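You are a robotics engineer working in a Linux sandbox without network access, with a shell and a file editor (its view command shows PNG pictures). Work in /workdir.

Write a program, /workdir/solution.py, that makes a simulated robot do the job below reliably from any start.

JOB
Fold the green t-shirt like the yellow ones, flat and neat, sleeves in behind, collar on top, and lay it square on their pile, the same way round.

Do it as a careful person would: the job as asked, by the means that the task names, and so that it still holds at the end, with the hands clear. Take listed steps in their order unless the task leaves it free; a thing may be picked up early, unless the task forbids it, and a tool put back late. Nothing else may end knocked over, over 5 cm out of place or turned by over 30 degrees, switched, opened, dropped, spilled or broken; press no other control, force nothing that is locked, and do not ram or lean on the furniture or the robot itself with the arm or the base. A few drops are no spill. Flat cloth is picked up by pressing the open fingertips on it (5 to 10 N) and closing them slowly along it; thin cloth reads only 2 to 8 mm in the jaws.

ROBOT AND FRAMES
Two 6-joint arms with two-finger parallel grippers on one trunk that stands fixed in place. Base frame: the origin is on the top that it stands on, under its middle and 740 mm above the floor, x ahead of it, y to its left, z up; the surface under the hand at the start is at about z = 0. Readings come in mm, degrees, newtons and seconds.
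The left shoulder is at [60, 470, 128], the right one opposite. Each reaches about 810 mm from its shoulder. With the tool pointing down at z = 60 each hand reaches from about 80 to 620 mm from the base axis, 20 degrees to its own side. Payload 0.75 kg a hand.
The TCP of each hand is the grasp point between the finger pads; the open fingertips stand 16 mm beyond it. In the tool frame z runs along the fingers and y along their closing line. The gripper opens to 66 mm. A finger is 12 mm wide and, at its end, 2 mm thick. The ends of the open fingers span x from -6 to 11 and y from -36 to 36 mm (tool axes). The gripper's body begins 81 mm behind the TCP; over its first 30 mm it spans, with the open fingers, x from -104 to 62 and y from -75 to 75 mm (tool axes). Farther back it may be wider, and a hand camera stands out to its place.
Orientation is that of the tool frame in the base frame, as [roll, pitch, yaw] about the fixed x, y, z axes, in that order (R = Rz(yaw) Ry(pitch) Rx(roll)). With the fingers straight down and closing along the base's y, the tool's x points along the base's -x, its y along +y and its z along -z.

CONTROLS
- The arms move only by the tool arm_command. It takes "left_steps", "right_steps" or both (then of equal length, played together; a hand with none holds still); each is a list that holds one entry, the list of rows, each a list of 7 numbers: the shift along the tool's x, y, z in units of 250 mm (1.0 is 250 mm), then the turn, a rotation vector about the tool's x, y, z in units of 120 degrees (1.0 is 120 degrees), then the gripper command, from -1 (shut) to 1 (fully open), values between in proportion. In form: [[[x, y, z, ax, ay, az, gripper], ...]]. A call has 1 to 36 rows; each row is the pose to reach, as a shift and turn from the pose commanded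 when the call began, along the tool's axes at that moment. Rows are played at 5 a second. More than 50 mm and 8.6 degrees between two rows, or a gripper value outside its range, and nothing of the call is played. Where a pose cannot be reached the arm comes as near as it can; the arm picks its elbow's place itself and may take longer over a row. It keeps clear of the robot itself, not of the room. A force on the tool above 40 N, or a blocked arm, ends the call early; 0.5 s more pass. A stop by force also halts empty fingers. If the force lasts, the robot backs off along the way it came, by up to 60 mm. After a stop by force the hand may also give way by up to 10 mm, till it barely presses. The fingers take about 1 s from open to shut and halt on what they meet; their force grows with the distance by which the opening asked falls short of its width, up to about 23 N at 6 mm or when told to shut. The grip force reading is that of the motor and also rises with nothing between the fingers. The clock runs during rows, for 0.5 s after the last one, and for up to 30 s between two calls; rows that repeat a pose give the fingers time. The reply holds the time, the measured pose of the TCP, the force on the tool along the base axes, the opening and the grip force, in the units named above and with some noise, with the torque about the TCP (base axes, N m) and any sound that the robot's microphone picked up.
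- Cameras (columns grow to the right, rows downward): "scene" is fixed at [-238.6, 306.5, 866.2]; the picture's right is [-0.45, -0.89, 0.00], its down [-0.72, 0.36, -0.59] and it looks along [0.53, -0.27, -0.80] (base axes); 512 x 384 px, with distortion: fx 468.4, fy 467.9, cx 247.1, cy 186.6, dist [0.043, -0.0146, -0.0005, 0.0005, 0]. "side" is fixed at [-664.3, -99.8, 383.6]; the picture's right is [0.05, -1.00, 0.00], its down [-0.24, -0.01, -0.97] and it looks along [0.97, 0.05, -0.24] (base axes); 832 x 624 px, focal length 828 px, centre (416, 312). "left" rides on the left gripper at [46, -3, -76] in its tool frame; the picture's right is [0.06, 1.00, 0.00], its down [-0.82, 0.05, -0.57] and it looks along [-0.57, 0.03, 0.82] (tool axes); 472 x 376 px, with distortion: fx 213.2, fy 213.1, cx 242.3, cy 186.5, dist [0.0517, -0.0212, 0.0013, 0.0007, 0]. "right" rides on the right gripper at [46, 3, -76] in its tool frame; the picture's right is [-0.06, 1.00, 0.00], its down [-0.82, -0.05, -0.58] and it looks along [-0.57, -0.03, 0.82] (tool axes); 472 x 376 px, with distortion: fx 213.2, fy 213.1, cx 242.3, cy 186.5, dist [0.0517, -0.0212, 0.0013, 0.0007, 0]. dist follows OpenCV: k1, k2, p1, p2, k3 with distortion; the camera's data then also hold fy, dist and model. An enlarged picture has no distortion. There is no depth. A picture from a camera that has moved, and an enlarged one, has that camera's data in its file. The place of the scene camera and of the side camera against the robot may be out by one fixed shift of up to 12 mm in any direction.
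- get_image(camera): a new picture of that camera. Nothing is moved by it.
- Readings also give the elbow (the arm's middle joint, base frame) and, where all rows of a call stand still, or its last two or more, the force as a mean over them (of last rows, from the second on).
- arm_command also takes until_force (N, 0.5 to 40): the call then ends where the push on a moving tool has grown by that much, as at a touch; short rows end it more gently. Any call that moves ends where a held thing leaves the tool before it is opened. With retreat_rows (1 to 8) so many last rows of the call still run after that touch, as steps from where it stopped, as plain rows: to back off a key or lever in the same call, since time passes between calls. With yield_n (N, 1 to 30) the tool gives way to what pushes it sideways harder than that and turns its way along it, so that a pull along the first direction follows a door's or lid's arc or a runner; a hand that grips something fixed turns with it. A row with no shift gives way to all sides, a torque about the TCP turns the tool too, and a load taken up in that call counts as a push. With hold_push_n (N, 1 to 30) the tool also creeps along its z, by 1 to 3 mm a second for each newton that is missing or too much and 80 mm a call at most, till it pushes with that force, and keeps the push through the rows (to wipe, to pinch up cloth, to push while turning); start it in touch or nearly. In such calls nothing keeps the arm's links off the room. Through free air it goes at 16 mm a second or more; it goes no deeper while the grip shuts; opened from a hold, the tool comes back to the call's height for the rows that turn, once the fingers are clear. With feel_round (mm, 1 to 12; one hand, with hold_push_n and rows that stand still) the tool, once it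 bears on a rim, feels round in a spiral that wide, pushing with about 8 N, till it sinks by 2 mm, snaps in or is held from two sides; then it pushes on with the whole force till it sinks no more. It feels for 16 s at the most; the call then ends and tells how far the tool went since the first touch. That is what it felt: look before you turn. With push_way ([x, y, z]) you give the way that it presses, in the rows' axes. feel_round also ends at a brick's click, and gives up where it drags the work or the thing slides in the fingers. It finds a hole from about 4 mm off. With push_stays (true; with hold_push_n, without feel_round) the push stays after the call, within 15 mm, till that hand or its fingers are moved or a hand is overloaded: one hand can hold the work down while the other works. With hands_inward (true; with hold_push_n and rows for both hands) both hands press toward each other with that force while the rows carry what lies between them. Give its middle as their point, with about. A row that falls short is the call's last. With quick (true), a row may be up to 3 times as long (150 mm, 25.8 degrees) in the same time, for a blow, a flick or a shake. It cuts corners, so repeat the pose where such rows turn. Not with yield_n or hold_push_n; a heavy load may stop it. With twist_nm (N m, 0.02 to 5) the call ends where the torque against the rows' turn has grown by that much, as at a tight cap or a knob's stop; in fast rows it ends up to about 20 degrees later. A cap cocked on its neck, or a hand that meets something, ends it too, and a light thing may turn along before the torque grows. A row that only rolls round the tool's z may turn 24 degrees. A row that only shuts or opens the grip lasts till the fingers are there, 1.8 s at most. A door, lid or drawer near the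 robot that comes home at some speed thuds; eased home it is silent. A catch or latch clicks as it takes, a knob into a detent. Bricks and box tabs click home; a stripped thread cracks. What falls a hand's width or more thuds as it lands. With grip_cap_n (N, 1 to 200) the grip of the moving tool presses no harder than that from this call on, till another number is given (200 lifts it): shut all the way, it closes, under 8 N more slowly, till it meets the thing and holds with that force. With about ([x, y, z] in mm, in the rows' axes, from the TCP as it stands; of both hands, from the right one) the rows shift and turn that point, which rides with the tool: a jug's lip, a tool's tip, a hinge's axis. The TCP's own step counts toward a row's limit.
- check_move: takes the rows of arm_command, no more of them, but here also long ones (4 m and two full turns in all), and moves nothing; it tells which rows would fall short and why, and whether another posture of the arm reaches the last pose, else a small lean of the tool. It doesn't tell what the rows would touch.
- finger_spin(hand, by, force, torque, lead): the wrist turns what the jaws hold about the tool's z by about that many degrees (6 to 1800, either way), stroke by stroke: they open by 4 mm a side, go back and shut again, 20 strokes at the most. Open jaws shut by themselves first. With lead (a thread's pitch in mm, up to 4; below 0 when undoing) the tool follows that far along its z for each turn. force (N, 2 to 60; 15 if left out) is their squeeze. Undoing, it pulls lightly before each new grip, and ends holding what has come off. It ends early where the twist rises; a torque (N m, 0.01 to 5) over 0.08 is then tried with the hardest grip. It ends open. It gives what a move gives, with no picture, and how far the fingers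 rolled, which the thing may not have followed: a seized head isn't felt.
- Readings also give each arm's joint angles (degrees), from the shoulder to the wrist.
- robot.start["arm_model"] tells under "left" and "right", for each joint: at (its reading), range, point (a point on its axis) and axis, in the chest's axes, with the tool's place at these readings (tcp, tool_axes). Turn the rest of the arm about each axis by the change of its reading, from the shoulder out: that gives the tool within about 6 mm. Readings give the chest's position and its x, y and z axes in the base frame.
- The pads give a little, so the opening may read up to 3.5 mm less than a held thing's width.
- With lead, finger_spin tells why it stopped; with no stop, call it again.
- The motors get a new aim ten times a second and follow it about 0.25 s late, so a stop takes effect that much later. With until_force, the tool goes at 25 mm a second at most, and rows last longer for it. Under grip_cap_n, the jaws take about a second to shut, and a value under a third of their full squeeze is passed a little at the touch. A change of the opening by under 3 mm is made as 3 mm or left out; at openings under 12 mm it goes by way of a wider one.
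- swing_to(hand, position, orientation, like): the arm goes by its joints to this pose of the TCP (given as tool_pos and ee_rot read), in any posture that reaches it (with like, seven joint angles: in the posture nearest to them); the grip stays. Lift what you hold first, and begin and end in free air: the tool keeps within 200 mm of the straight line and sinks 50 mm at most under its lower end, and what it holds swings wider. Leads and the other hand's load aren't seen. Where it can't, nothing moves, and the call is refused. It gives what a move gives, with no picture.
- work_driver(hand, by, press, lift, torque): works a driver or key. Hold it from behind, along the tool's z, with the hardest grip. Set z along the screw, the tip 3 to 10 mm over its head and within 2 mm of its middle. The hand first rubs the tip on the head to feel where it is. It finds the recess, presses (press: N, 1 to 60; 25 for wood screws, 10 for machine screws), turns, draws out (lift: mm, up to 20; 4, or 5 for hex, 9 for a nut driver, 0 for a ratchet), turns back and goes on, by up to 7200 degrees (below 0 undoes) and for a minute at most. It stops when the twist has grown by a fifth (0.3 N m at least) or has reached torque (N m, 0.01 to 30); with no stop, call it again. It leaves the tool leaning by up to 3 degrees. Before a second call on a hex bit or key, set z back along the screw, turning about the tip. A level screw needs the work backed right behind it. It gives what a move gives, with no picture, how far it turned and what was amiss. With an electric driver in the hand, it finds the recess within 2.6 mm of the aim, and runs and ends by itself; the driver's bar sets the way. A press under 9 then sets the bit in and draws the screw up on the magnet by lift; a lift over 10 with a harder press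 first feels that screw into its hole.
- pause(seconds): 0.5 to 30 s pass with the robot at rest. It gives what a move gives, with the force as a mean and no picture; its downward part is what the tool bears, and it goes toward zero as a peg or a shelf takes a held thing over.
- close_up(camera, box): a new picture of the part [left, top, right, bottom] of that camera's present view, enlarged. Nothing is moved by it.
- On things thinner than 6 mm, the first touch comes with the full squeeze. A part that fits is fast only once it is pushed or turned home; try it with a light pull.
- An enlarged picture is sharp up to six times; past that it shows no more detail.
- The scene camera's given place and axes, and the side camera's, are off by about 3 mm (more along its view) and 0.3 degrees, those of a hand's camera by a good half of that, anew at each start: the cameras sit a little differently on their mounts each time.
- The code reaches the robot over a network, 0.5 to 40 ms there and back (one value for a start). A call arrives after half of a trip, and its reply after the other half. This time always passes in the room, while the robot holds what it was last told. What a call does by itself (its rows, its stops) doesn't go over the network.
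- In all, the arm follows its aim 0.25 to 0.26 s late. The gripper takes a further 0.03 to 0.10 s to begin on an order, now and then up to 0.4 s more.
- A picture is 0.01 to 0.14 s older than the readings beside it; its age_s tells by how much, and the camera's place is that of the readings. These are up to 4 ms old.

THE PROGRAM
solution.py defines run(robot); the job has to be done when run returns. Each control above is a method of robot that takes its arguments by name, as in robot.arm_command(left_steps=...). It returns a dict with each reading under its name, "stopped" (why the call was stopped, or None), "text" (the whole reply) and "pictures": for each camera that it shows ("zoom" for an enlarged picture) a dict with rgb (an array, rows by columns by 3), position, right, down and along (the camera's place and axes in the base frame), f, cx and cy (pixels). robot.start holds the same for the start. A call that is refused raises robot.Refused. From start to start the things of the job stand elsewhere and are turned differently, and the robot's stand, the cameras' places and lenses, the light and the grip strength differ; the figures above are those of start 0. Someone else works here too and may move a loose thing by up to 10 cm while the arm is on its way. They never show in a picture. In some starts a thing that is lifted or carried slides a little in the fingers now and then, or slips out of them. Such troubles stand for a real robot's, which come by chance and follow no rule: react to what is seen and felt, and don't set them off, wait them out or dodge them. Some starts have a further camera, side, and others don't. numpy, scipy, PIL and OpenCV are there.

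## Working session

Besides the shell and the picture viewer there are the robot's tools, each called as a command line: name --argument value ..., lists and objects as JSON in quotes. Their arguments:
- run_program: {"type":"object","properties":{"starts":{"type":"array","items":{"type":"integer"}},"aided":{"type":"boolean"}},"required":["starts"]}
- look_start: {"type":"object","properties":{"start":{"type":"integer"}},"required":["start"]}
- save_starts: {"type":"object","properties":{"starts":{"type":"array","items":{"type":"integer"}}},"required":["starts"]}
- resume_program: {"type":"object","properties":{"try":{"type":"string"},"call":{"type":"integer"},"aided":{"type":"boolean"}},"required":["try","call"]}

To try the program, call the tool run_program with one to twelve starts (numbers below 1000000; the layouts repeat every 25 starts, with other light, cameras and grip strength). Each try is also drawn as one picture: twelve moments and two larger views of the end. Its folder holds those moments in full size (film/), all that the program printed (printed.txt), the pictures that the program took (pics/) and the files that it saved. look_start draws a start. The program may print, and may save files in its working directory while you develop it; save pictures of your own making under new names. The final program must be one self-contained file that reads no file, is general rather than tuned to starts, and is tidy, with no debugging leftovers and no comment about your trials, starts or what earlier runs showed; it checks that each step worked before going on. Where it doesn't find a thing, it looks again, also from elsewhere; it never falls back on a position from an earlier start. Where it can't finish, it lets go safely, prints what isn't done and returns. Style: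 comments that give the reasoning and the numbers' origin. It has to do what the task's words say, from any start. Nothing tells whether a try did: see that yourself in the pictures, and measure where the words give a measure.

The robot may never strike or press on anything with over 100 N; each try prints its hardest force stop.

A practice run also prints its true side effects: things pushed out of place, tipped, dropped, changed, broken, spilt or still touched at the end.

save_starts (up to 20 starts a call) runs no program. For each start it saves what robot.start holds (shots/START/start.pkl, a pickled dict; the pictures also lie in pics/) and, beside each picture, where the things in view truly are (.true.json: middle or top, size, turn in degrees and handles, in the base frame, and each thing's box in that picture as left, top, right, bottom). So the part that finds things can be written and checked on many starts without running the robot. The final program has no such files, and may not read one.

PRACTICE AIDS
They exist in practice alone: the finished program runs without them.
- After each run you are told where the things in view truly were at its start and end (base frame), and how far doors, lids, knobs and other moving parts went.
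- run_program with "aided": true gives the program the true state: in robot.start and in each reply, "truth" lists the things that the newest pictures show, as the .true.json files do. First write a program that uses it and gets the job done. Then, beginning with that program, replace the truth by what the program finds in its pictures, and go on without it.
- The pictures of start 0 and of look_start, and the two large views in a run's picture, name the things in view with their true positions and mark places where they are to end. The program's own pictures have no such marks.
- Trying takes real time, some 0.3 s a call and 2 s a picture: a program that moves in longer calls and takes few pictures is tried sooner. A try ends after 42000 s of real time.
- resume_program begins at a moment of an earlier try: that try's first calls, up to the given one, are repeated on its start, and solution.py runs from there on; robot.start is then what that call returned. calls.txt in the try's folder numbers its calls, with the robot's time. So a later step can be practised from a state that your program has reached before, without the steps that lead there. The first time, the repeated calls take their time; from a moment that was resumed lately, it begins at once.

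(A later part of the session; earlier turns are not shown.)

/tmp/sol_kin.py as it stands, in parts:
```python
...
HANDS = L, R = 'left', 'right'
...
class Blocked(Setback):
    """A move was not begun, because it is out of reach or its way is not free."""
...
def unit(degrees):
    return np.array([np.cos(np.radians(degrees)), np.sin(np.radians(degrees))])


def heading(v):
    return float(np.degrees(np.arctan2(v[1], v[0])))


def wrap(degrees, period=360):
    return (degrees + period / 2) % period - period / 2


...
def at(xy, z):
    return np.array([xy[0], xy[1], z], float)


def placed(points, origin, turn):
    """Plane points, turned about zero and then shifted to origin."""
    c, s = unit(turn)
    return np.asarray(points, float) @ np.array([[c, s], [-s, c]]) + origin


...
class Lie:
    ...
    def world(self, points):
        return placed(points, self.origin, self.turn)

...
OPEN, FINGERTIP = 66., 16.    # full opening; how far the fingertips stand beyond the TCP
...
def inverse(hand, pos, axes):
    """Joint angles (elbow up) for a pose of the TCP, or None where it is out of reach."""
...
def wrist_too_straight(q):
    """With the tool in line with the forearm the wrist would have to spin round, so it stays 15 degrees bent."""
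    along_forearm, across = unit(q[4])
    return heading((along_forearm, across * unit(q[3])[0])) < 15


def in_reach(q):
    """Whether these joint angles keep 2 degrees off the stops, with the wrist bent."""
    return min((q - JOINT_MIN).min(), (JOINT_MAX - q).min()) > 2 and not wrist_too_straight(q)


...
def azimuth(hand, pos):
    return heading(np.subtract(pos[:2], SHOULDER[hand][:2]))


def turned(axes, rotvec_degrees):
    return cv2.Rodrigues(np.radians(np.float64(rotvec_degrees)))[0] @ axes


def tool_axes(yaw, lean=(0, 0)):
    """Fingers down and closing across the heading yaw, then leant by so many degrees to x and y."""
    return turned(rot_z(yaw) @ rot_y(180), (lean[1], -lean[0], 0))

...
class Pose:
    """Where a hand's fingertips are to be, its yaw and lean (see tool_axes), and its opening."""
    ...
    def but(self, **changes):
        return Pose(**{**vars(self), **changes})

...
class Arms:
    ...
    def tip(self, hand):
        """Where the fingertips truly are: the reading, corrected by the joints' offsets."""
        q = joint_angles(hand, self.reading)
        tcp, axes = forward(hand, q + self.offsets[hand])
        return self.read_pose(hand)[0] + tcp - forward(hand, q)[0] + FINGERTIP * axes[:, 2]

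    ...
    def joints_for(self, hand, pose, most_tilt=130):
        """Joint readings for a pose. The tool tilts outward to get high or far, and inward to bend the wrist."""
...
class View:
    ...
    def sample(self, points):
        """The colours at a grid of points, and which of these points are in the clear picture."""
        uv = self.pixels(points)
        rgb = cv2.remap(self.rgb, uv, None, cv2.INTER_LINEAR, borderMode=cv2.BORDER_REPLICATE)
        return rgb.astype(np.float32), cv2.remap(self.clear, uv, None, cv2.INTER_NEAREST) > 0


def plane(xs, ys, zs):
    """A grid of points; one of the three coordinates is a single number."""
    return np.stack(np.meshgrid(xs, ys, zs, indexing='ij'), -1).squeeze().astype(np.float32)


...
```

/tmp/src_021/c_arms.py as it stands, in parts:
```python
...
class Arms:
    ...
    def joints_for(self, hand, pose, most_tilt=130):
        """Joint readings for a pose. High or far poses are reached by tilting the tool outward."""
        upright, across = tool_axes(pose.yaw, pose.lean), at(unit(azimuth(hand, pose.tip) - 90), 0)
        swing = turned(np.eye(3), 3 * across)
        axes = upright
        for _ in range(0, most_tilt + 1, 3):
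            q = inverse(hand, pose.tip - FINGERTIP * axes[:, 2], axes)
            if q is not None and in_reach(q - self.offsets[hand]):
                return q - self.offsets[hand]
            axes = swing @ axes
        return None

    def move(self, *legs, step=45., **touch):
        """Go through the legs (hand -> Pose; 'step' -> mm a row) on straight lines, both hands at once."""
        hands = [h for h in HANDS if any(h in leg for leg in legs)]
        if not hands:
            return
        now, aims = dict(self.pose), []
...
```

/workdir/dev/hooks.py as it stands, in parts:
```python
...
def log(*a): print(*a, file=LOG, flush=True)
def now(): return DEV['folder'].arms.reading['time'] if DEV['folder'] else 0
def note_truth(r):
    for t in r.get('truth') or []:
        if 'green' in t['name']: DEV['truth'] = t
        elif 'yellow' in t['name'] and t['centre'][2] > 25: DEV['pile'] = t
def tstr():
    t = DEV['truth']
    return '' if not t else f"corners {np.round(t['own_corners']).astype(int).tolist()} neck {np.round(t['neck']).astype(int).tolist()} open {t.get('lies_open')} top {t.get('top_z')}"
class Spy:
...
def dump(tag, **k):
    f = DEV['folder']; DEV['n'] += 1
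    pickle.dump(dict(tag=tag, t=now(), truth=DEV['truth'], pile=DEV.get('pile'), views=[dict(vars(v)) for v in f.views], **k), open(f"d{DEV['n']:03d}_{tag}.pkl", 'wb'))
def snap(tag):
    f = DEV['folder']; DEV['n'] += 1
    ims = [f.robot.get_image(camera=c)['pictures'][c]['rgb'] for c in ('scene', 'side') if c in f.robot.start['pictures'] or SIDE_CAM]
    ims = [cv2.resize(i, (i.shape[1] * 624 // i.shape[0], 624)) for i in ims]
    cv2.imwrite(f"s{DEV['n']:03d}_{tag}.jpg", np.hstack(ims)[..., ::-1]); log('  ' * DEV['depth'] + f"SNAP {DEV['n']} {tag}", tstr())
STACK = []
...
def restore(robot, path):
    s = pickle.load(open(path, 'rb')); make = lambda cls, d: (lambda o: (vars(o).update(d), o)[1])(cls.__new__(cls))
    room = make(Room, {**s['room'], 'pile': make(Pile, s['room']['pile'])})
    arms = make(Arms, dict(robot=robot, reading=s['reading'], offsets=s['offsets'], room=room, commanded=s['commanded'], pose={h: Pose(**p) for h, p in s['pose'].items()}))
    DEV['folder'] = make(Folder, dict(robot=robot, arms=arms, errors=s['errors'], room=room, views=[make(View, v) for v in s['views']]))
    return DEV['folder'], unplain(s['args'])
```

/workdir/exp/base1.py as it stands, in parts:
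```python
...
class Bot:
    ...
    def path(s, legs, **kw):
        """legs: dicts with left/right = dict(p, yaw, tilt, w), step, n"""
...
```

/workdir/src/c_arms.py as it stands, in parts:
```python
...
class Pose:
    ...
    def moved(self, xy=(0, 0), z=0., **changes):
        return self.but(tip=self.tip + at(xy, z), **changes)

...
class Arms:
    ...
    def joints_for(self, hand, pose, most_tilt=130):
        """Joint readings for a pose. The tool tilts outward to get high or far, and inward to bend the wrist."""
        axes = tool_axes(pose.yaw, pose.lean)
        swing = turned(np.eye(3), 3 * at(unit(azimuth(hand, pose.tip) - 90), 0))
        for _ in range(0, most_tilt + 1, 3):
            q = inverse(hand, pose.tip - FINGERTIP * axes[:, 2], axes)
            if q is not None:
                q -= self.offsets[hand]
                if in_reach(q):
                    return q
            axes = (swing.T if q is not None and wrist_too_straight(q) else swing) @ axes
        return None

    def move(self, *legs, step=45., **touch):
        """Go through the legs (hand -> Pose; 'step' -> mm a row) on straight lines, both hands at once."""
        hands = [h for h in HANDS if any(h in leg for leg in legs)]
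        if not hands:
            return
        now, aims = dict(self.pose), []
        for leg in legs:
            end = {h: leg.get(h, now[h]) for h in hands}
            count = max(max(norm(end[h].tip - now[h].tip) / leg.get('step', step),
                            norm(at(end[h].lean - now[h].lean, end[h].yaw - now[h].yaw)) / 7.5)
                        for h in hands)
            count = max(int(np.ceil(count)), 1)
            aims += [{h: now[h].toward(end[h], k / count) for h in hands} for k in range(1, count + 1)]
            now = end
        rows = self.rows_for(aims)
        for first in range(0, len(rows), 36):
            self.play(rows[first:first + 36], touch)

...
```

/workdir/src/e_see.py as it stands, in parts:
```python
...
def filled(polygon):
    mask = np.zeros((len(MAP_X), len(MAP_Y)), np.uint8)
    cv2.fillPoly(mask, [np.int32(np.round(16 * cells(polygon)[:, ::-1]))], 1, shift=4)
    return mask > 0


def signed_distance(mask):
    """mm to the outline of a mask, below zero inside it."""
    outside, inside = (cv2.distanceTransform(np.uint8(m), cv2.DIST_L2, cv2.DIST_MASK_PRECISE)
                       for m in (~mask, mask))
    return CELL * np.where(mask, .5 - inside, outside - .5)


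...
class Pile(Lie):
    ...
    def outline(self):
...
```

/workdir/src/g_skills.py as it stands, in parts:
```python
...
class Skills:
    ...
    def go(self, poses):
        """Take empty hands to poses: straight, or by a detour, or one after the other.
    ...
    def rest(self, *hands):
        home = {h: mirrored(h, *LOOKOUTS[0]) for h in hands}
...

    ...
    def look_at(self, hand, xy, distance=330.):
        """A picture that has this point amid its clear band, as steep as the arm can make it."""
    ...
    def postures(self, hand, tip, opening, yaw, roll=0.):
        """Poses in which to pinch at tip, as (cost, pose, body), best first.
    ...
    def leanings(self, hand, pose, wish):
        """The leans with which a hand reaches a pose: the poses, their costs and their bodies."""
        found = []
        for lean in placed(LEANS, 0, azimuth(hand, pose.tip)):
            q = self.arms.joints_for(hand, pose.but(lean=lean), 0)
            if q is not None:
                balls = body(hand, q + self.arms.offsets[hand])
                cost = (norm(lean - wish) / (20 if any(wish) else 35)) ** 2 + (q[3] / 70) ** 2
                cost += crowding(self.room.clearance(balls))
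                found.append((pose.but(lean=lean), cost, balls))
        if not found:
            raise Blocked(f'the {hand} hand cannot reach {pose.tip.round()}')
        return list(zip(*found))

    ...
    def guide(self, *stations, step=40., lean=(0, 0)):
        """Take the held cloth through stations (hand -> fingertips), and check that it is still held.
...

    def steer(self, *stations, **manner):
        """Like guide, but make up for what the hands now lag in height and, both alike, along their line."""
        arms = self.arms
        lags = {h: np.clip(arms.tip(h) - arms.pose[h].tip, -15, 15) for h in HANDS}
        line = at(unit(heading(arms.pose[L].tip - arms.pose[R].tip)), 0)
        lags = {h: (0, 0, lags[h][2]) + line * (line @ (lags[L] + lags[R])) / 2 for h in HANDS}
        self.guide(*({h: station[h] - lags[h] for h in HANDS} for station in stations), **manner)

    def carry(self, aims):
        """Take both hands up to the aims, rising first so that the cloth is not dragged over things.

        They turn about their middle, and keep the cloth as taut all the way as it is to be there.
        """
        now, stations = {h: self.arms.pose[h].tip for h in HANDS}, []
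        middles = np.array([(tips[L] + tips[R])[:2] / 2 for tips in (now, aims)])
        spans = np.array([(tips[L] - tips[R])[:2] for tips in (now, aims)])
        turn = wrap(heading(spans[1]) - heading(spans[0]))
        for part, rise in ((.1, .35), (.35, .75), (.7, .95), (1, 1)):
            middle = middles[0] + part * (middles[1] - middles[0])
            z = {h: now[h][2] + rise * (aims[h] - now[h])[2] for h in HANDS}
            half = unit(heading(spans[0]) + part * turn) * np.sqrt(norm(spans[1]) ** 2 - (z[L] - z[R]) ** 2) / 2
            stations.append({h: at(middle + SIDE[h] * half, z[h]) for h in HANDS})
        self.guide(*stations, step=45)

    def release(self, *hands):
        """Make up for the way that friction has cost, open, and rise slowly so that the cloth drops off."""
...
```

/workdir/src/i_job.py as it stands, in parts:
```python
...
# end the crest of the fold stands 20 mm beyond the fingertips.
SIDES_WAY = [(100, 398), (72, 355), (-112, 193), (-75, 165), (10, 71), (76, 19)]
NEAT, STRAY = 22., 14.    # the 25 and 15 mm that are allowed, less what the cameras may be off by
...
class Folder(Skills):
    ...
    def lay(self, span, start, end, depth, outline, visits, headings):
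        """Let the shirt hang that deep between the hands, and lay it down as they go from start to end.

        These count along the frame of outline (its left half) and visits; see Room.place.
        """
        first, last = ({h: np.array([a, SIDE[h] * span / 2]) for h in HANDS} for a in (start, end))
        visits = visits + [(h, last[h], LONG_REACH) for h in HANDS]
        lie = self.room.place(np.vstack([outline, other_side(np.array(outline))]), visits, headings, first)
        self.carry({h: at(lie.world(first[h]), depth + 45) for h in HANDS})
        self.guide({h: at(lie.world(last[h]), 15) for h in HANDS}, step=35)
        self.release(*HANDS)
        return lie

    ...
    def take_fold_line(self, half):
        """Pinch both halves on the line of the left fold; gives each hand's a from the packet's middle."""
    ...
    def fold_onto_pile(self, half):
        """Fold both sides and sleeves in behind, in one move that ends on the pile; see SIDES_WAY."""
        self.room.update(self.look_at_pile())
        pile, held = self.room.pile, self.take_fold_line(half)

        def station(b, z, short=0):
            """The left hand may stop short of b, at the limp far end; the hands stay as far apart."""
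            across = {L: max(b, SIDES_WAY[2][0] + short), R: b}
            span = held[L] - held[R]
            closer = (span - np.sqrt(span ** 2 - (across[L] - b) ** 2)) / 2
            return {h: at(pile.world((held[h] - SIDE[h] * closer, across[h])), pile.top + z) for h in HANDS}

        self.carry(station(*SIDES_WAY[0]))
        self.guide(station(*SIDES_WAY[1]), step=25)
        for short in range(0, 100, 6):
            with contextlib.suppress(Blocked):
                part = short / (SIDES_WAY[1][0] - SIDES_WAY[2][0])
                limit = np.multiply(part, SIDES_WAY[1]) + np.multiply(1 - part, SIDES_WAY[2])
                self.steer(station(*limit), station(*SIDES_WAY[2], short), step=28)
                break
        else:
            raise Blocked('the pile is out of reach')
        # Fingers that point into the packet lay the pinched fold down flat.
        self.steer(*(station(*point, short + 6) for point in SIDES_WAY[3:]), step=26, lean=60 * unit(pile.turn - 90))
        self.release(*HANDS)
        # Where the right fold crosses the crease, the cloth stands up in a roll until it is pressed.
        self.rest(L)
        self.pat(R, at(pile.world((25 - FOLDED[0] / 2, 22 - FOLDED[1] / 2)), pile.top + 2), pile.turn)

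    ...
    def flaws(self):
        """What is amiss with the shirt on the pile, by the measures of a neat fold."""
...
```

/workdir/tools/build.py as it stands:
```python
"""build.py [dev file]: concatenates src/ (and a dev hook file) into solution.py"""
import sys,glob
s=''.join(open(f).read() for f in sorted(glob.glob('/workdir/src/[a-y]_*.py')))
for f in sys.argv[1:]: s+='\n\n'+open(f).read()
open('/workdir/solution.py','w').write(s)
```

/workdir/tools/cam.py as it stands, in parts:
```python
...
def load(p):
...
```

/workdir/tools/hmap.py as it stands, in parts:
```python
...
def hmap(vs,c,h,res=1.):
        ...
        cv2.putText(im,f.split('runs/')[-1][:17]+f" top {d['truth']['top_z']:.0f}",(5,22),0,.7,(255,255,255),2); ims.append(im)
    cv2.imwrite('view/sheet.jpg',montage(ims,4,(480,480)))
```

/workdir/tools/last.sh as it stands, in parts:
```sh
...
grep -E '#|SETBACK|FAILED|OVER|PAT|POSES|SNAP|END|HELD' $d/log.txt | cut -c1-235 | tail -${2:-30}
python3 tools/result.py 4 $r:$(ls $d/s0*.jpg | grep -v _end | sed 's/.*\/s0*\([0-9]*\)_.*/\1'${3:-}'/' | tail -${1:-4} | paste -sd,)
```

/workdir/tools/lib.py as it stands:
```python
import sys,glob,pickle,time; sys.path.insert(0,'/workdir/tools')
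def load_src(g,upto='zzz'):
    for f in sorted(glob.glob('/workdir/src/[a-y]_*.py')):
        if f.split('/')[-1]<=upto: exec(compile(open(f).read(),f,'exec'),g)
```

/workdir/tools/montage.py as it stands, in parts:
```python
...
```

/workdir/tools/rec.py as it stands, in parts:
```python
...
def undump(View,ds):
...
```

```bash
cd /workdir; for s in 2 7 16 18 19 3 9; do echo == $s; grep -n "ROOM" /tmp/sim/0_start$s/log.txt | tail -1 | cut -c1-120; grep -A400 "> fold_onto_pile" /tmp/sim/0_start$s/log.txt | grep "> guide\|SETBACK" | cut -c1-210 | sed -n '2,6p;$p'; done; cat tools/reach2.py
```

```text
== 2
166:      ROOM Pile([ 189. -239.],-8.9,True top42) basket [494. 355.] None None
      > guide ({left:[ 267. -178.  397.],right:[ 102. -152.  397.]}) t=146 real=55
      > guide ({left:[ 238. -360.  235.],right:[  73. -334.  235.]},{left:[ 238. -360.  235.],right:[  73. -334.  235.]}) t=148 real=55
        SETBACK the left hand cannot reach [ 252. -269.  316.]
      > guide ({left:[ 239. -354.  240.],right:[  74. -328.  240.]},{left:[ 239. -354.  235.],right:[  73. -334.  235.]}) t=148 real=55
        SETBACK the left hand cannot reach [ 253. -266.  319.]
    SETBACK it does not lie on the pile
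== 7
166:      ROOM Pile([ 110. -253.],-17.0,True top42) basket [442. 446.] None None
      > guide ({left:[ 194. -203.  397.],right:[  35. -155.  397.]}) t=144 real=55
      > guide ({left:[ 140. -379.  235.],right:[ -19. -331.  235.]},{left:[ 140. -379.  235.],right:[ -19. -331.  235.]}) t=145 real=56
        SETBACK the left hand cannot reach [ 167. -291.  316.]
      > guide ({left:[ 142. -373.  240.],right:[ -17. -325.  240.]},{left:[ 142. -373.  235.],right:[ -19. -331.  235.]}) t=145 real=56
        SETBACK the left hand cannot reach [ 168. -288.  319.]
    SETBACK it does not lie on the pile
== 16
166:      ROOM Pile([ 139. -239.],-19.0,True top42) basket [492. 369.] None None
      > guide ({left:[ 226. -193.  397.],right:[  68. -139.  397.]}) t=147 real=57
      > guide ({left:[ 166. -367.  235.],right:[   8. -313.  235.]},{left:[ 166. -367.  235.],right:[   8. -313.  235.]}) t=148 real=57
        SETBACK the left hand cannot reach [ 196. -280.  316.]
      > guide ({left:[ 168. -361.  240.],right:[  10. -307.  240.]},{left:[ 168. -361.  235.],right:[   8. -313.  235.]}) t=148 real=57
        SETBACK the left hand cannot reach [ 197. -277.  319.]
    SETBACK it does not lie on the pile
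== 18
165:      ROOM Pile([ 212. -258.],-6.0,True top42) basket [497. 420.] None None
      > guide ({left:[ 286. -194.  397.],right:[ 120. -176.  397.]}) t=140 real=56
      > guide ({left:[ 266. -377.  235.],right:[ 100. -359.  235.]},{left:[ 266. -377.  235.],right:[ 100. -359.  235.]}) t=141 real=56
        SETBACK the left hand cannot reach [ 276. -285.  316.]
      > guide ({left:[ 267. -371.  240.],right:[ 101. -353.  240.]},{left:[ 267. -371.  235.],right:[ 100. -359.  235.]}) t=141 real=56
        SETBACK the left hand cannot reach [ 276. -282.  319.]
    SETBACK it does not lie on the pile
== 19
165:      ROOM Pile([ 222. -244.],3.0,True top42) basket [499. 444.] None None
      > guide ({left:[ 288. -169.  397.],right:[ 120. -178.  397.]}) t=141 real=56
      > guide ({left:[ 298. -353.  235.],right:[ 129. -361.  235.]},{left:[ 298. -353.  235.],right:[ 129. -361.  235.]}) t=142 real=56
        SETBACK the left hand cannot reach [ 293. -261.  316.]
      > guide ({left:[ 298. -347.  240.],right:[ 129. -355.  240.]},{left:[ 298. -347.  235.],right:[ 129. -361.  235.]}) t=142 real=56
        SETBACK the left hand cannot reach [ 293. -258.  319.]
    SETBACK it does not lie on the pile
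== 3
165:      ROOM Pile([  65. -240.],-13.1,True top42) basket [399. 443.] None None
      > guide ({left:[ 147. -186.  397.],right:[ -16. -148.  397.]}) t=145 real=55
      > guide ({left:[ 105. -365.  235.],right:[ -58. -327.  235.]},{left:[ 105. -365.  235.],right:[ -58. -327.  235.]}) t=146 real=56
        SETBACK the left hand cannot reach [ 105. -365.  235.]
      > guide ({left:[ 106. -359.  240.],right:[ -56. -321.  240.]},{left:[ 106. -359.  235.],right:[ -58. -327.  235.]}) t=146 real=56
        SETBACK the left hand cannot reach [ 106. -359.  240.]
      > guide ({left:[ 121. -270.  207.],right:[ -44. -292.  207.]},{left:[ 133. -246.  113.],right:[ -30. -208.  113.]},{left:[ 148. -182.   61.],right:[ -15. -144.   61.]}) t=148 real=56
== 9
165:      ROOM Pile([ 171. -239.],-4.1,True top42) basket [451. 442.] None None
      > guide ({left:[ 243. -172.  397.],right:[  77. -160.  397.]}) t=143 real=56
      > guide ({left:[ 230. -356.  235.],right:[  64. -344.  235.]},{left:[ 230. -356.  235.],right:[  64. -344.  235.]}) t=144 real=56
        SETBACK the left hand cannot reach [ 230. -356.  235.]
      > guide ({left:[ 231. -350.  240.],right:[  64. -338.  240.]},{left:[ 231. -350.  235.],right:[  64. -344.  235.]}) t=144 real=56
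        SETBACK the left hand cannot reach [ 231. -350.  240.]
      > guide ({left:[ 231. -254.  207.],right:[  73. -307.  207.]},{left:[ 239. -234.  113.],right:[  72. -222.  113.]},{left:[ 244. -168.   61.],right:[  77. -156.   61.]}) t=146 real=57
import sys; sys.path.insert(0,'/workdir/tools')
from lib import load_src; from truth import truth
load_src(globals())
A=Arms.__new__(Arms); A.offsets={h:np.zeros(6) for h in HANDS}
fuse=lambda *a:np.zeros((len(MAP_X),len(MAP_Y)))
def room_for(c,h,bk):
    r=Room.__new__(Room); p=Pile.__new__(Pile); p.middle,p.heading,p.length,p.width,p.top=np.array(c,float),h,222,184,42; r.pile=p; r.far=bk[0]+180
    r.to_basket=signed_distance(filled(np.array(bk)+np.array([(-120,-155),(120,-155),(120,155),(-120,155)]))); r.update([]); return r
def best(r,hand,tip,yaw):
    g=-99
    for lean in placed(LEANS,0,azimuth(hand,tip)):
        q=A.joints_for(hand,Pose(tip,yaw,lean),0)
        if q is not None: g=max(g,r.clearance(body(hand,q)))
    return g
ims=[]
for s in range(25):
    T=truth(s); p=T.get('pile') or dict(centre=[58,-198],yaw=-68)
    h=wrap(p['yaw']+90); c=np.array(p['centre'][:2]); r=room_for(c,h,T['basket']['centre'][:2]); out=[]
    im=np.uint8(np.where(r.free[...,None]>0,(230,230,230),(120,120,120))).copy(); px=lambda p:np.int32(cells(p)[...,::-1])
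    for near,heads,col in((L,range(-60,6,5),(0,130,0)),(R,range(-5,76,5),(0,0,220))):
        a={near:-101,OTHER[near]:69}
        over={k:next((o for o in range(130,0,-5) if best(r,k,at(placed((a[k],-o),c,h),242),h)>5),0) for k in HANDS}
        ends=[int(min(best(r,k,at(placed((a[k],b),c,h),z),h) for k in HANDS)) for b,z in((100,447),(76,68))]
        o=np.array([(435,60),(385,170),(312,235),(245,190),(196,160)]); o=np.vstack([o,other_side(o)])
        vis=[(near,(214,100),REACH+40),(OTHER[near],(372,100),REACH+40)]+[(k,(206,SIDE[k]*152),LONG_REACH) for k in HANDS]
        lie=r.place(o,vis,heads,{k:np.array([471,SIDE[k]*152]) for k in HANDS}); W=lie.world(o); cv2.polylines(im,[px(W)],True,col,2)
        out.append(f"near {near[0]}: L{over[L]:4d} R{over[R]:4d} gaps {ends} turn {lie.turn:3d} free {lookup(r.free,spots(filled(W))).min():4.0f} reach {[int(norm(lie.world(q)-SHOULDER[k][:2])) for k,q,_ in vis[:2]]}")
    print(f"{s:2d} {c} {h:4.0f}",' | '.join(out),flush=True)
    im=im[::-1,::-1].copy(); cv2.putText(im,str(s),(5,25),0,.9,(0,0,0),2); ims.append(im)
from montage import montage
cv2.imwrite('/workdir/view/places.png',montage(ims,5,(366,288)))
```

```bash
cd /workdir; python3 - <<'E'
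def sub(f,a,b):
    s=open(f).read(); assert s.count(a)==1,(f,a,s.count(a)); open(f,'w').write(s.replace(a,b))
def between(f,a,b,new):
    s=open(f).read(); i=s.index(a); j=s.index(b,i) if b else len(s); open(f,'w').write(s[:i]+new+s[j:])
sub('src/b_kin.py','stays 15 degrees bent','stays 12 degrees bent'); sub('src/b_kin.py','unit(q[3])[0])) < 15','unit(q[3])[0])) < 12')
f='src/g_skills.py'
sub(f,"q = self.arms.joints_for(hand, pose.but(lean=lean), 0)","q = self.arms.joints_for(hand, pose.but(lean=lean), 9)")
between(f,'    def steer(','    def carry','')
f='src/i_job.py'
between(f,'        def station(b, z, short=0):','        self.release(*HANDS)\n        # Where','''        span = held[L] - held[R]

        def station(b, z):
            """The hands at b, or the left one as near to it as it gets; the far end is limp and follows."""
            for short in range(0, 120, 3):
                closer = (span - np.sqrt(span ** 2 - short ** 2)) / 2
                own = {L: (held[L] - closer, b + short), R: (held[R] + closer, b)}
                tips = {h: at(pile.world(own[h]), pile.top + z) - lags[h] for h in HANDS}
                if arms.joints_for(L, Pose(tips[L] + at(3 * unit(azimuth(L, tips[L])), 0), pile.turn)) is not None:
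                    return tips
            raise Blocked('the pile is out of reach')

        lags = dict.fromkeys(HANDS, 0)
        self.carry(station(*SIDES_WAY[0][0]))
        for leg in SIDES_WAY[1:]:
            lags = self.lags()
            # Fingers that point into the packet lay the pinched fold down flat.
            lean = 45 * unit(pile.turn - 90) * (leg is SIDES_WAY[-1])
            self.guide(*(station(*point) for point in leg), step=27, lean=lean)
''')
sub(f,"pile, held = self.room.pile, self.take_fold_line(half)\n\n","arms, pile, held = self.arms, self.room.pile, self.take_fold_line(half)\n")
sub(f,"SIDES_WAY = [(100, 398), (72, 355), (-112, 193), (-75, 165), (10, 71), (76, 19)]","""SIDES_WAY = [[(100, 398)], [(72, 355)], [(11, 301), (-50, 247), (-112, 193)],
             [(-75, 165), (-32, 118), (10, 71), (76, 19)]]""")
sub('src/g_skills.py','    def carry(self, aims):','''    def lags(self):
        """What the hands now lag in height and, both alike, along the taut cloth between them."""
        arms = self.arms
        lags = {h: np.clip(arms.tip(h) - arms.pose[h].tip, -15, 15) for h in HANDS}
        line = at(unit(heading(arms.pose[L].tip - arms.pose[R].tip)), 0)
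        return {h: (0, 0, lags[h][2]) + line * (line @ (lags[L] + lags[R])) / 2 for h in HANDS}

    def carry(self, aims):''')
E
python3 tools/build.py dev/hooks.py; cp solution.py /tmp/sol_kin.py; time bash tools/kin_all.sh 0 2 2 7 16 18 19 0; for s in 2 7 16 18 19 0; do echo == $s; grep -A400 "> fold_onto_pile" /tmp/sim/0_start$s/log.txt | grep "> guide\|SETBACK\|POSES" | cut -c1-330 | sed -n '6,9p'; done
```

```text
2: Setback: the left hand cannot reach [ 248. -296.  289.]
2: Not done: the shirt is not neatly folded and stacked, for it does not lie on the pile.
2: 2 0 robot s 160 real 59 extent on pile [22. 40.] [352. 450.] neck [276. 317.] hems [[178.0, 415.0], [352.0, 156.0]]
7: The shirt lies folded on the pile.
7: 7 0 robot s 182 real 60 extent on pile [-114.  -93.] [113.  93.] neck [101.  20.] hems [[74.0, 32.0], [74.0, -32.0]]
18: The shirt lies folded on the pile.
18: 18 0 robot s 163 real 61 extent on pile [-114.  -93.] [113.  93.] neck [101.  20.] hems [[74.0, 32.0], [74.0, -32.0]]
16: The shirt lies folded on the pile.
16: 16 0 robot s 185 real 62 extent on pile [-114.  -93.] [113.  93.] neck [101.  20.] hems [[74.0, 32.0], [74.0, -32.0]]
0: The shirt lies folded on the pile.
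0: 0 0 robot s 170 real 60 extent on pile [-114.  -93.] [113.  93.] neck [101.  20.] hems [[74.0, 32.0], [74.0, -32.0]]
19: The shirt lies folded on the pile.
19: 19 0 robot s 164 real 61 extent on pile [-114.  -93.] [113.  93.] neck [101.  20.] hems [[74.0, 32.0], [74.0, -32.0]]
== 2
      > guide ({left:[ 257. -238.  343.],right:[  92. -213.  343.]},{left:[ 248. -296.  289.],right:[  83. -273.  289.]},{left:[ 242. -303.  235.],right:[  78. -335.  235.]}) t=147 real=59
        SETBACK the left hand cannot reach [ 248. -296.  289.]
    > guide ({left:[ 267. -178.   90.],right:[ 102. -152.   90.]}) t=147 real=59
      POSES {left:P([ 267. -178.   90.],y-9,l[  9. -29.]),right:P([ 102. -152.   90.],y-9,l[ 9. 12.])} TIPS [ 267. -178.   90.] [ 102. -152.   90.]
== 7
      > guide ({left:[ 176. -262.  343.],right:[  17. -213.  343.]},{left:[ 161. -308.  289.],right:[  -1. -271.  289.]},{left:[ 152. -320.  235.],right:[ -14. -332.  235.]}) t=145 real=57
        POSES {left:P([ 152. -320.  235.],y4,l[  9. -74.]),right:P([ -14. -332.  235.],y4,l[0. 0.])} TIPS [ 152. -320.  235.] [ -14. -332.  235.]
      > guide ({left:[ 157. -321.  207.],right:[  -7. -295.  207.]},{left:[ 163. -303.  160.],right:[   4. -254.  160.]},{left:[ 176. -262.  113.],right:[  17. -214.  113.]},{left:[ 195. -199.   61.],right:[  36. -151.   61.]}) t=147 real=58
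        POSES {left:P([ 195. -199.   61.],y-17,l[  9. -44.]),right:P([  36. -151.   61.],y-17,l[14. -7.])} TIPS [ 195. -199.   61.] [  36. -151.   61.]
== 16
      > guide ({left:[ 206. -250.  343.],right:[  48. -196.  343.]},{left:[ 186. -308.  289.],right:[  28. -254.  289.]},{left:[ 179. -314.  235.],right:[  12. -314.  235.]}) t=147 real=60
        POSES {left:P([ 179. -314.  235.],y-0,l[ 11. -74.]),right:P([  12. -314.  235.],y-0,l[0. 0.])} TIPS [ 179. -314.  235.] [  12. -314.  235.]
      > guide ({left:[ 182. -318.  207.],right:[  20. -278.  207.]},{left:[ 192. -291.  160.],right:[  34. -237.  160.]},{left:[ 206. -251.  113.],right:[  48. -197.  113.]},{left:[ 227. -189.   61.],right:[  69. -135.   61.]}) t=150 real=60
        POSES {left:P([ 227. -189.   61.],y-19,l[-12. -43.]),right:P([  69. -135.   61.],y-19,l[ -0. -15.])} TIPS [ 227. -189.   61.] [  69. -135.   61.]
== 18
      > guide ({left:[ 279. -255.  343.],right:[ 113. -237.  343.]},{left:[ 275. -288.  289.],right:[ 108. -298.  289.]},{left:[ 265. -298.  235.],right:[ 110. -360.  235.]}) t=140 real=59
        POSES {left:P([ 265. -298.  235.],y22,l[ 19. -72.]),right:P([ 110. -360.  235.],y22,l[0. 0.])} TIPS [ 265. -298.  235.] [ 110. -360.  235.]
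      > guide ({left:[ 272. -298.  207.],right:[ 107. -323.  207.]},{left:[ 275. -297.  160.],right:[ 109. -280.  160.]},{left:[ 279. -256.  113.],right:[ 113. -238.  113.]},{left:[ 286. -190.   61.],right:[ 120. -172.   61.]}) t=143 real=59
        POSES {left:P([ 286. -190.   61.],y-6,l[ 15. -43.]),right:P([ 120. -172.   61.],y-6,l[ 22. -20.])} TIPS [ 286. -190.   61.] [ 120. -172.   61.]
== 19
      > guide ({left:[ 292. -230.  343.],right:[ 123. -239.  343.]},{left:[ 294. -279.  289.],right:[ 126. -299.  289.]},{left:[ 289. -290.  235.],right:[ 135. -361.  235.]}) t=142 real=59
        POSES {left:P([ 289. -290.  235.],y25,l[ 22. -72.]),right:P([ 135. -361.  235.],y25,l[0. 0.])} TIPS [ 289. -290.  235.] [ 135. -361.  235.]
      > guide ({left:[ 294. -292.  207.],right:[ 128. -324.  207.]},{left:[ 294. -273.  160.],right:[ 125. -282.  160.]},{left:[ 292. -231.  113.],right:[ 123. -240.  113.]},{left:[ 288. -165.   61.],right:[ 119. -174.   61.]}) t=144 real=59
        POSES {left:P([ 288. -165.   61.],y3,l[ 15. -42.]),right:P([ 119. -174.   61.],y3,l[ 23. -20.])} TIPS [ 288. -165.   61.] [ 119. -174.   61.]
== 0
      > guide ({left:[ 181. -188.  343.],right:[  14. -185.  343.]},{left:[ 180. -249.  289.],right:[  13. -246.  289.]},{left:[ 179. -311.  235.],right:[  12. -308.  235.]}) t=147 real=58
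        POSES {left:P([ 179. -311.  235.],y-1,l[ 11. -74.]),right:P([  12. -308.  235.],y-1,l[0. 0.])} TIPS [ 179. -311.  235.] [  12. -308.  235.]
      > guide ({left:[ 179. -274.  207.],right:[  12. -271.  207.]},{left:[ 180. -231.  160.],right:[  13. -228.  160.]},{left:[ 181. -189.  113.],right:[  14. -186.  113.]},{left:[ 182. -123.   61.],right:[  15. -120.   61.]}) t=150 real=59
        POSES {left:P([ 182. -123.   61.],y-1,l[  9. -44.]),right:P([  15. -120.   61.],y-1,l[0. 0.])} TIPS [ 182. -123.   61.] [  15. -120.   61.]
real	3m10.138s
user	5m51.683s
sys	0m6.750s
```

```bash
cd /workdir; python3 - <<'E'
def sub(f,a,b):
    s=open(f).read(); assert s.count(a)==1,(f,a,s.count(a)); open(f,'w').write(s.replace(a,b))
def between(f,a,b,new):
    s=open(f).read(); i=s.index(a); j=s.index(b,i) if b else len(s); open(f,'w').write(s[:i]+new+s[j:])
between('src/c_arms.py','        axes = tool_axes(pose.yaw, pose.lean)\n        swing','    def move(self','''        upright, across = tool_axes(pose.yaw, pose.lean), at(unit(azimuth(hand, pose.tip) - 90), 0)
        tilt, swing = 0., 3.
        while abs(tilt) <= most_tilt and abs(swing) > .3:
            axes = turned(upright, tilt * across)
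            q = inverse(hand, pose.tip - FINGERTIP * axes[:, 2], axes)
            if q is not None:
                q -= self.offsets[hand]
                if in_reach(q):
                    return q
            if (q is not None and wrist_too_straight(q)) == (swing > 0):
                swing /= -2
            tilt += swing
        return None

''')
E
cat > dev/r22.py <<'E'
# ---- resume 021_start700 at the hanging half fold; try ways and pats
exec(open('/workdir/dev/r22_cfg.py').read()) if False else None
def run(robot):
    note_truth(robot.start); D = '/workdir/runs/021_start700/'
    f, _ = restore(Spy(robot), D + 'state141_fold_onto_pile.pkl'); A = f.arms
    m = [m for m in pickle.load(open(D + 'moves.pkl', 'rb')) if abs(m['reading']['time'] - 213.7) < .2][0]
    A.commanded, A.reading = m['cmd'], robot.start
    A.pose = {L: Pose((164, -99, 440), 0, (11, -59), 0), R: Pose((0, -99, 440), 0, (11, 28), 0)}
    pile = f.room.pile; pile.origin, pile.turn, pile.top = np.array([112., -195.]), 1., 42.; f.room.to_pile = signed_distance(filled(pile.outline()))
    held = {L: 57.5, R: -106.5}; span = 164.; log('P', P)
    def station(bl, br, z, dz=0):
        for more in range(0, 120, 3):
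            short = bl + more - br; closer = (span - np.sqrt(span ** 2 - short ** 2 - dz ** 2)) / 2
            tips = {L: at(pile.world((held[L] - closer, bl + more)), pile.top + z) - lags[L], R: at(pile.world((held[R] + closer, br)), pile.top + z + dz) - lags[R]}
            if A.joints_for(L, Pose(tips[L] + at(3 * unit(azimuth(L, tips[L])), 0), pile.turn)) is not None: return tips
    for leg in P['way']:
        lags = f.lags(); f.guide(*(station(*p) for p in leg), step=P.get('step', 27), lean=45 * unit(pile.turn - 90) * (leg is P['way'][-1]))
    f.release(*HANDS); f.rest(L)
    for a, b, da, db in P['pats']:
        STACK.append('pat'); pose = f.postures(R, at(pile.world((a, b)), pile.top + 2), P.get('pat_jaws', 4.), pile.turn + P.get('pat_yaw', 0))[0][1]; way = placed((da, db), 0, pile.turn)
        f.go({R: pose.moved(-way, 65)}); A.move({R: pose.moved(-way, 48)})
        with contextlib.suppress(Setback): A.move({R: pose}, step=12, until_force=12)
        A.move({R: pose.moved(z=70)}, step=30); snap('pat'); STACK.pop()
    f.flaws()
    f.views = [v for da, db in ((-70, -40), (-70, 40), (0, 0), (70, -40), (70, 40)) for v in f.look_at(R, pile.world((da, db)), 400)]; dump('height')
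    log('END', now(), time.time() - T0, DEV['truth'])
E
sed -i 2d dev/r22.py
cat > dev/p.py <<'E'
P = dict(way=[[(92, 92, 355)], [(31, 40, 301), (-30, -22, 247)], [(-62, -62, 215), (-108, -120, 168)], [(-75, -80, 155), (-32, -32, 115)], [(10, 10, 71), (76, 76, 19)]],
         pats=[(-92, -78, -8, -20)])
E
python3 tools/build.py dev/hooks.py dev/p.py dev/r22.py; sed -n 150,162p runs/021_start700/calls.txt | cut -c1-150
```

```text
150 200.8 s get_image
151 203.4 s arm_command
152 204.5 s arm_command
153 208.2 s arm_command
154 208.2 s get_image
155 208.3 s get_image
156 212.5 s arm_command
157 212.5 s get_image
158 212.5 s get_image
159 213.7 s arm_command
160 213.7 s get_image
161 213.7 s get_image
162 216.8 s arm_command
```

resume_program --try "021_start700" --call 158 --aided true

```text
start 700: the program crashed; ended at 214 s after 1 calls; force stops 0; side effects: school tee is still touched; picture: runs/022_start700/film.png
truly, at the start (base frame, mm): green t-shirt middle [41.0, 243.0, 22.0], its own corners (two of the hem, then the upper outer ends) [[71.0, 196.0, 3.0], [35.0, 246.0, 2.0], [98.0, 284.0, 1.0], [-67.0, 184.0, 2.0]], the middle of its top edge [0.0, 284.0, 2.0], 22% lying open; shallow washing basket middle [400.0, 520.0, 35.0], turned -90.0 degrees; folded yellow t-shirt middle [108.0, -197.0, 31.0], turned -91.0 degrees; folded yellow t-shirt middle [106.0, -195.0, 10.0], turned -94.0 degrees
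truly, at the end (base frame, mm): green t-shirt middle [95.0, -109.0, 297.0], its own corners (two of the hem, then the upper outer ends) [[164.0, -109.0, 355.0], [158.0, -75.0, 150.0], [135.0, -132.0, 90.0], [123.0, -92.0, 291.0]], the middle of its top edge [221.0, -108.0, 338.0], 10% lying open; folded yellow t-shirt middle [108.0, -197.0, 31.0], turned -91.0 degrees; folded yellow t-shirt middle [106.0, -195.0, 10.0], turned -94.0 degrees
Traceback (most recent call last):
  File "solution.py", line 1672, in run
    lags = f.lags(); f.guide(*(station(*p) for p in leg), step=P.get('step', 27), lean=45 * unit(pile.turn - 90) * (leg is P['way'][-1]))
                     ~~~~~~~^^^^^^^^^^^^^^^^^^^^^^^^^^^^^^^^^^^^^^^^^^^^^^^^^^^^^^^^^^^^^^^^^^^^^^^^^^^^^^^^^^^^^^^^^^^^^^^^^^^^^^^^^^^^^
  File "solution.py", line 1590, in wrapped
    out = fn(self, *a, **k); return out
  File "solution.py", line 991, in guide
    self.arms.move(*path, step=step)
    ~~~~~~~~~~~~~~^^^^^^^^^^^^^^^^^^
  File "solution.py", line 1606, in _snapping_move
    if STACK and STACK[-1] in SNAP_IN or STACK and STACK[-1] == 'nip' and any(self.pose[h].opening == 0 and h in legs[-1] for h in HANDS) and 'step' in legs[-1]: snap([s for s in STACK if s not in ('guide', 'lay', 'pinch', 'hoist')][-1]); log('  ' * DEV['depth'] + 'POSES', brief(self.pose), 'TIPS', *(np.round(self.tip(h)) for h in HANDS))
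                                                                                                                                                                       ~~~~~~~~~~~~~~~~~~~~~~~~~~~~~~~~~~~~~~~~~~~~~~~~~~~~~~~~~~~~~~~~~^^^^
IndexError: list index out of range
```

```bash
cd /workdir; sed -i "s/^    note_truth(robot.start); D = /    STACK.append('way'); note_truth(robot.start); D = /" dev/r22.py; python3 tools/build.py dev/hooks.py dev/p.py dev/r22.py; tail -25 solution.py | cut -c1-160 | head -8
```

```text
# ---- resume 021_start700 at the hanging half fold; try ways and pats
def run(robot):
    STACK.append('way'); note_truth(robot.start); D = '/workdir/runs/021_start700/'
    f, _ = restore(Spy(robot), D + 'state141_fold_onto_pile.pkl'); A = f.arms
    m = [m for m in pickle.load(open(D + 'moves.pkl', 'rb')) if abs(m['reading']['time'] - 213.7) < .2][0]
    A.commanded, A.reading = m['cmd'], robot.start
    A.pose = {L: Pose((164, -99, 440), 0, (11, -59), 0), R: Pose((0, -99, 440), 0, (11, 28), 0)}
    pile = f.room.pile; pile.origin, pile.turn, pile.top = np.array([112., -195.]), 1., 42.; f.room.to_pile = signed_distance(filled(pile.outline()))
```

resume_program --try "021_start700" --call 158 --aided true

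```text
start 700: the program ran to its end; ended at 251 s after 38 calls; force stops 0; side effects: none; picture: runs/023_start700/film.png
truly, at the start (base frame, mm): green t-shirt middle [41.0, 243.0, 22.0], its own corners (two of the hem, then the upper outer ends) [[71.0, 196.0, 3.0], [35.0, 246.0, 2.0], [98.0, 284.0, 1.0], [-67.0, 184.0, 2.0]], the middle of its top edge [0.0, 284.0, 2.0], 22% lying open; shallow washing basket middle [400.0, 520.0, 35.0], turned -90.0 degrees; folded yellow t-shirt middle [108.0, -197.0, 31.0], turned -91.0 degrees; folded yellow t-shirt middle [106.0, -195.0, 10.0], turned -94.0 degrees
truly, at the end (base frame, mm): green t-shirt middle [100.0, -190.0, 55.0], its own corners (two of the hem, then the upper outer ends) [[176.0, -155.0, 51.0], [176.0, -193.0, 47.0], [151.0, -159.0, 43.0], [129.0, -219.0, 63.0]], the middle of its top edge [223.0, -181.0, 42.0], 29% lying open; folded yellow t-shirt middle [108.0, -197.0, 31.0], turned -91.0 degrees; folded yellow t-shirt middle [106.0, -195.0, 10.0], turned -94.0 degrees; shallow washing basket middle [400.0, 520.0, 35.0], turned -90.0 degrees
```

```bash
cd /workdir; cat > tools/rs.py <<'E'
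"""rs.py rundir...: stages of a resumed side fold (side camera), zooms, top view and height map"""
import sys; sys.path.insert(0,'/workdir/tools')
from hmap import *
rows=[]
for r in sys.argv[1:]:
    d=glob.glob(f'/workdir/runs/{r}*')[0]; ims=[]; D=pickle.load(open(glob.glob(d+'/d*_height.pkl')[0],'rb')); tp=D['pile']; c,h=np.array(tp['centre'][:2]),wrap(tp['yaw']+90)
    for f in sorted(glob.glob(d+'/s0*.jpg'))[-6:]:
        im=cv2.imread(f)[:,832:]; ims.append(im[230:560,400:730])
    ims=[np.zeros((330,330,3),np.uint8)]*(6-len(ims))+ims
    top=np.hstack([cv2.resize(i,(320,320)) for i in ims])
    z=[cv2.resize(cv2.imread(glob.glob(d+f'/zoom_*_{k}.jpg')[0]),(520,390)) for k in('side','scene')]
    vs=undump(View,D['views']); Z,rgb=hmap(vs,c,h); k=440/300
    H=cv2.applyColorMap(np.uint8(np.clip((np.nan_to_num(Z,nan=40)-40)*5,0,255)),cv2.COLORMAP_TURBO); H[np.isnan(Z)]=0; H=cv2.resize(H,(440,440))
    for a in range(-100,101,33):
        for b in range(-80,81,32):
            p=Z[150-a-6:150-a+6,150-b-6:150-b+6]
            if np.isfinite(p).any(): cv2.putText(H,f'{np.nanmedian(p):.0f}',(int((150-b)*k)-12,int((150-a)*k)+5),0,.55,(0,0,0),2)
    ax=np.arange(150,-150,-1/k); g=plane(ax,ax,56); g[...,:2]=placed(g[...,:2],c,h); tot=0;W=1e-30
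    for v in vs:
        rgb,seen=v.sample(g); ray=g-np.float32(v.pos); f2=(ray*ray).sum(-1); w=seen*np.float64(ray[...,2]**4/f2**3*1e5)**8; tot=tot+w[...,None]*rgb; W=W+w
    T=cv2.resize(np.uint8(np.clip(tot/W[...,None]*1.1,0,255))[...,::-1].copy(),(440,440))
    for im in(H,T): cv2.rectangle(im,(int((150-94.5)*k),int((150-114.5)*k)),(int((150+94.5)*k),int((150+114.5)*k)),(0,0,255),1)
    t=D['truth']; C=placed(np.array(t['corners'])[:,:2]-c,0,-h); cv2.putText(T,f"{r} top {t['top_z']:.0f}",(5,22),0,.7,(255,255,255),2)
    print(r,'corners',C.round().tolist(),'neck',placed(np.array(t['neck'][:2])-c,0,-h).round(),'own',placed(np.array(t['own_corners'])[:,:2]-c,0,-h).round().tolist(),'top',t['top_z'],'z p50/p90/sd',np.nanpercentile(Z,(50,90)),np.nanstd(Z).round(1))
    rows+=[top,np.hstack([np.pad(i,((25,25),(0,0),(0,0))) for i in z]+[T,H])]
cv2.imwrite('view/sheet.jpg',np.vstack(rows))
E
python3 tools/rs.py 023; grep "SNAP\|POSES\|FLAWS" runs/023_start700/log.txt | cut -c1-200; tail -1 runs/023_start700/log.txt | cut -c1-40
```

```text
  SNAP 1 way corners [[165, -109, 356], [159, -75, 151], [136, -131, 90], [124, -92, 291]] neck [221, -108, 338] open 0.1 top 423.0
  POSES {left:P([ 172. -102.  406.],y1,l[  9. -44.]),right:P([   8. -105.  412.],y1,l[ 6. 14.])} TIPS [ 166. -106.  400.] [   7. -106.  407.]
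  SNAP 2 way corners [[170, -231, 243], [177, -183, 49], [150, -157, 43], [133, -213, 177]] neck [228, -234, 230] open 0.1 top 304.0
  POSES {left:P([ 174. -224.  295.],y-2,l[ 10. -59.]),right:P([  10. -219.  294.],y-2,l[ 5. 14.])} TIPS [ 171. -225.  288.] [  11. -214.  288.]
  SNAP 3 way corners [[168, -312, 162], [177, -195, 59], [150, -157, 43], [126, -295, 96]] neck [228, -312, 148] open 0.2 top 228.0
  POSES {left:P([ 172. -302.  217.],y5,l[  9. -59.]),right:P([   9. -317.  217.],y5,l[ 3. 15.])} TIPS [ 170. -303.  205.] [  11. -315.  212.]
  SNAP 4 way corners [[166, -240, 89], [175, -201, 59], [153, -159, 43], [109, -268, 55]] neck [217, -261, 77] open 0.2 top 176.0
  POSES {left:P([ 170. -226.  169.],y1,l[  7. -44.]),right:P([   6. -229.  162.],y1,l[ 4. 14.])} TIPS [ 166. -230.  134.] [   9. -231.  162.]
  SNAP 5 way corners [[177, -154, 51], [176, -193, 47], [151, -159, 43], [129, -218, 63]] neck [223, -180, 42] open 0.28 top 87.0
  POSES {left:P([ 169. -118.   76.],y1,l[  8. -44.]),right:P([   5. -121.   61.],y1,l[0. 0.])} TIPS [ 166. -115.   52.] [   9. -126.   59.]
  SNAP 6 release corners [[177, -155, 51], [176, -193, 47], [151, -159, 43], [129, -219, 63]] neck [223, -181, 42] open 0.29 top 84.0
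  POSES {left:P([162. -90. 116.],y1,l[  8. -44.]),right:P([   4. -116.  101.],y1,l[0. 0.])} TIPS [163. -92.  93.] [   8. -121.   84.]
SNAP 7 pat corners [[176, -155, 51], [176, -193, 47], [151, -159, 43], [129, -219, 63]] neck [223, -181, 42] open 0.29 top 83.0
FLAWS []
END 250.8 689.2908027172089 {'name': 'grTraceback (most recent call last):
  File "/workdir/tools/rs.py", line 10, in <module>
    top=np.hstack([cv2.resize(i,(320,320)) for i in ims])
                   ~~~~~~~~~~^^^^^^^^^^^^^
cv2.error: OpenCV(4.12.0) /io/opencv/modules/imgproc/src/resize.cpp:4208: error: (-215:Assertion failed) !ssize.empty() in function 'resize'
```

View /workdir/view/sheet.jpg

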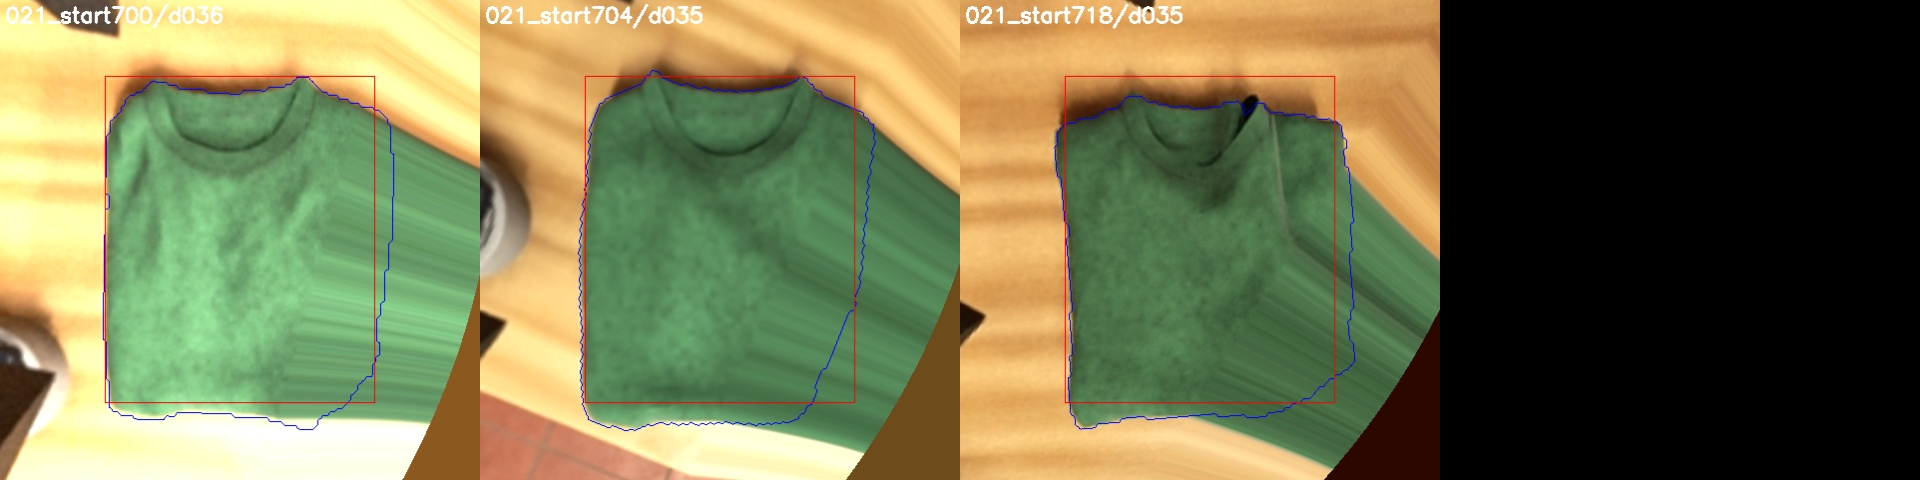

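```bash
cd /workdir; sed -i 's/im=cv2.imread(f)\[:,832:\]/im=cv2.imread(f)[:,-832:]/' tools/rs.py; python3 tools/rs.py 023
```

```text
023 corners [[-110.0, -53.0], [111.0, -82.0], [95.0, 102.0], [-115.0, 85.0]] neck [115.  18.] own [[67.0, 43.0], [68.0, 5.0], [42.0, 39.0], [21.0, -22.0]] top 83.0 z p50/p90/sd [64.5 75. ] 8.4
```

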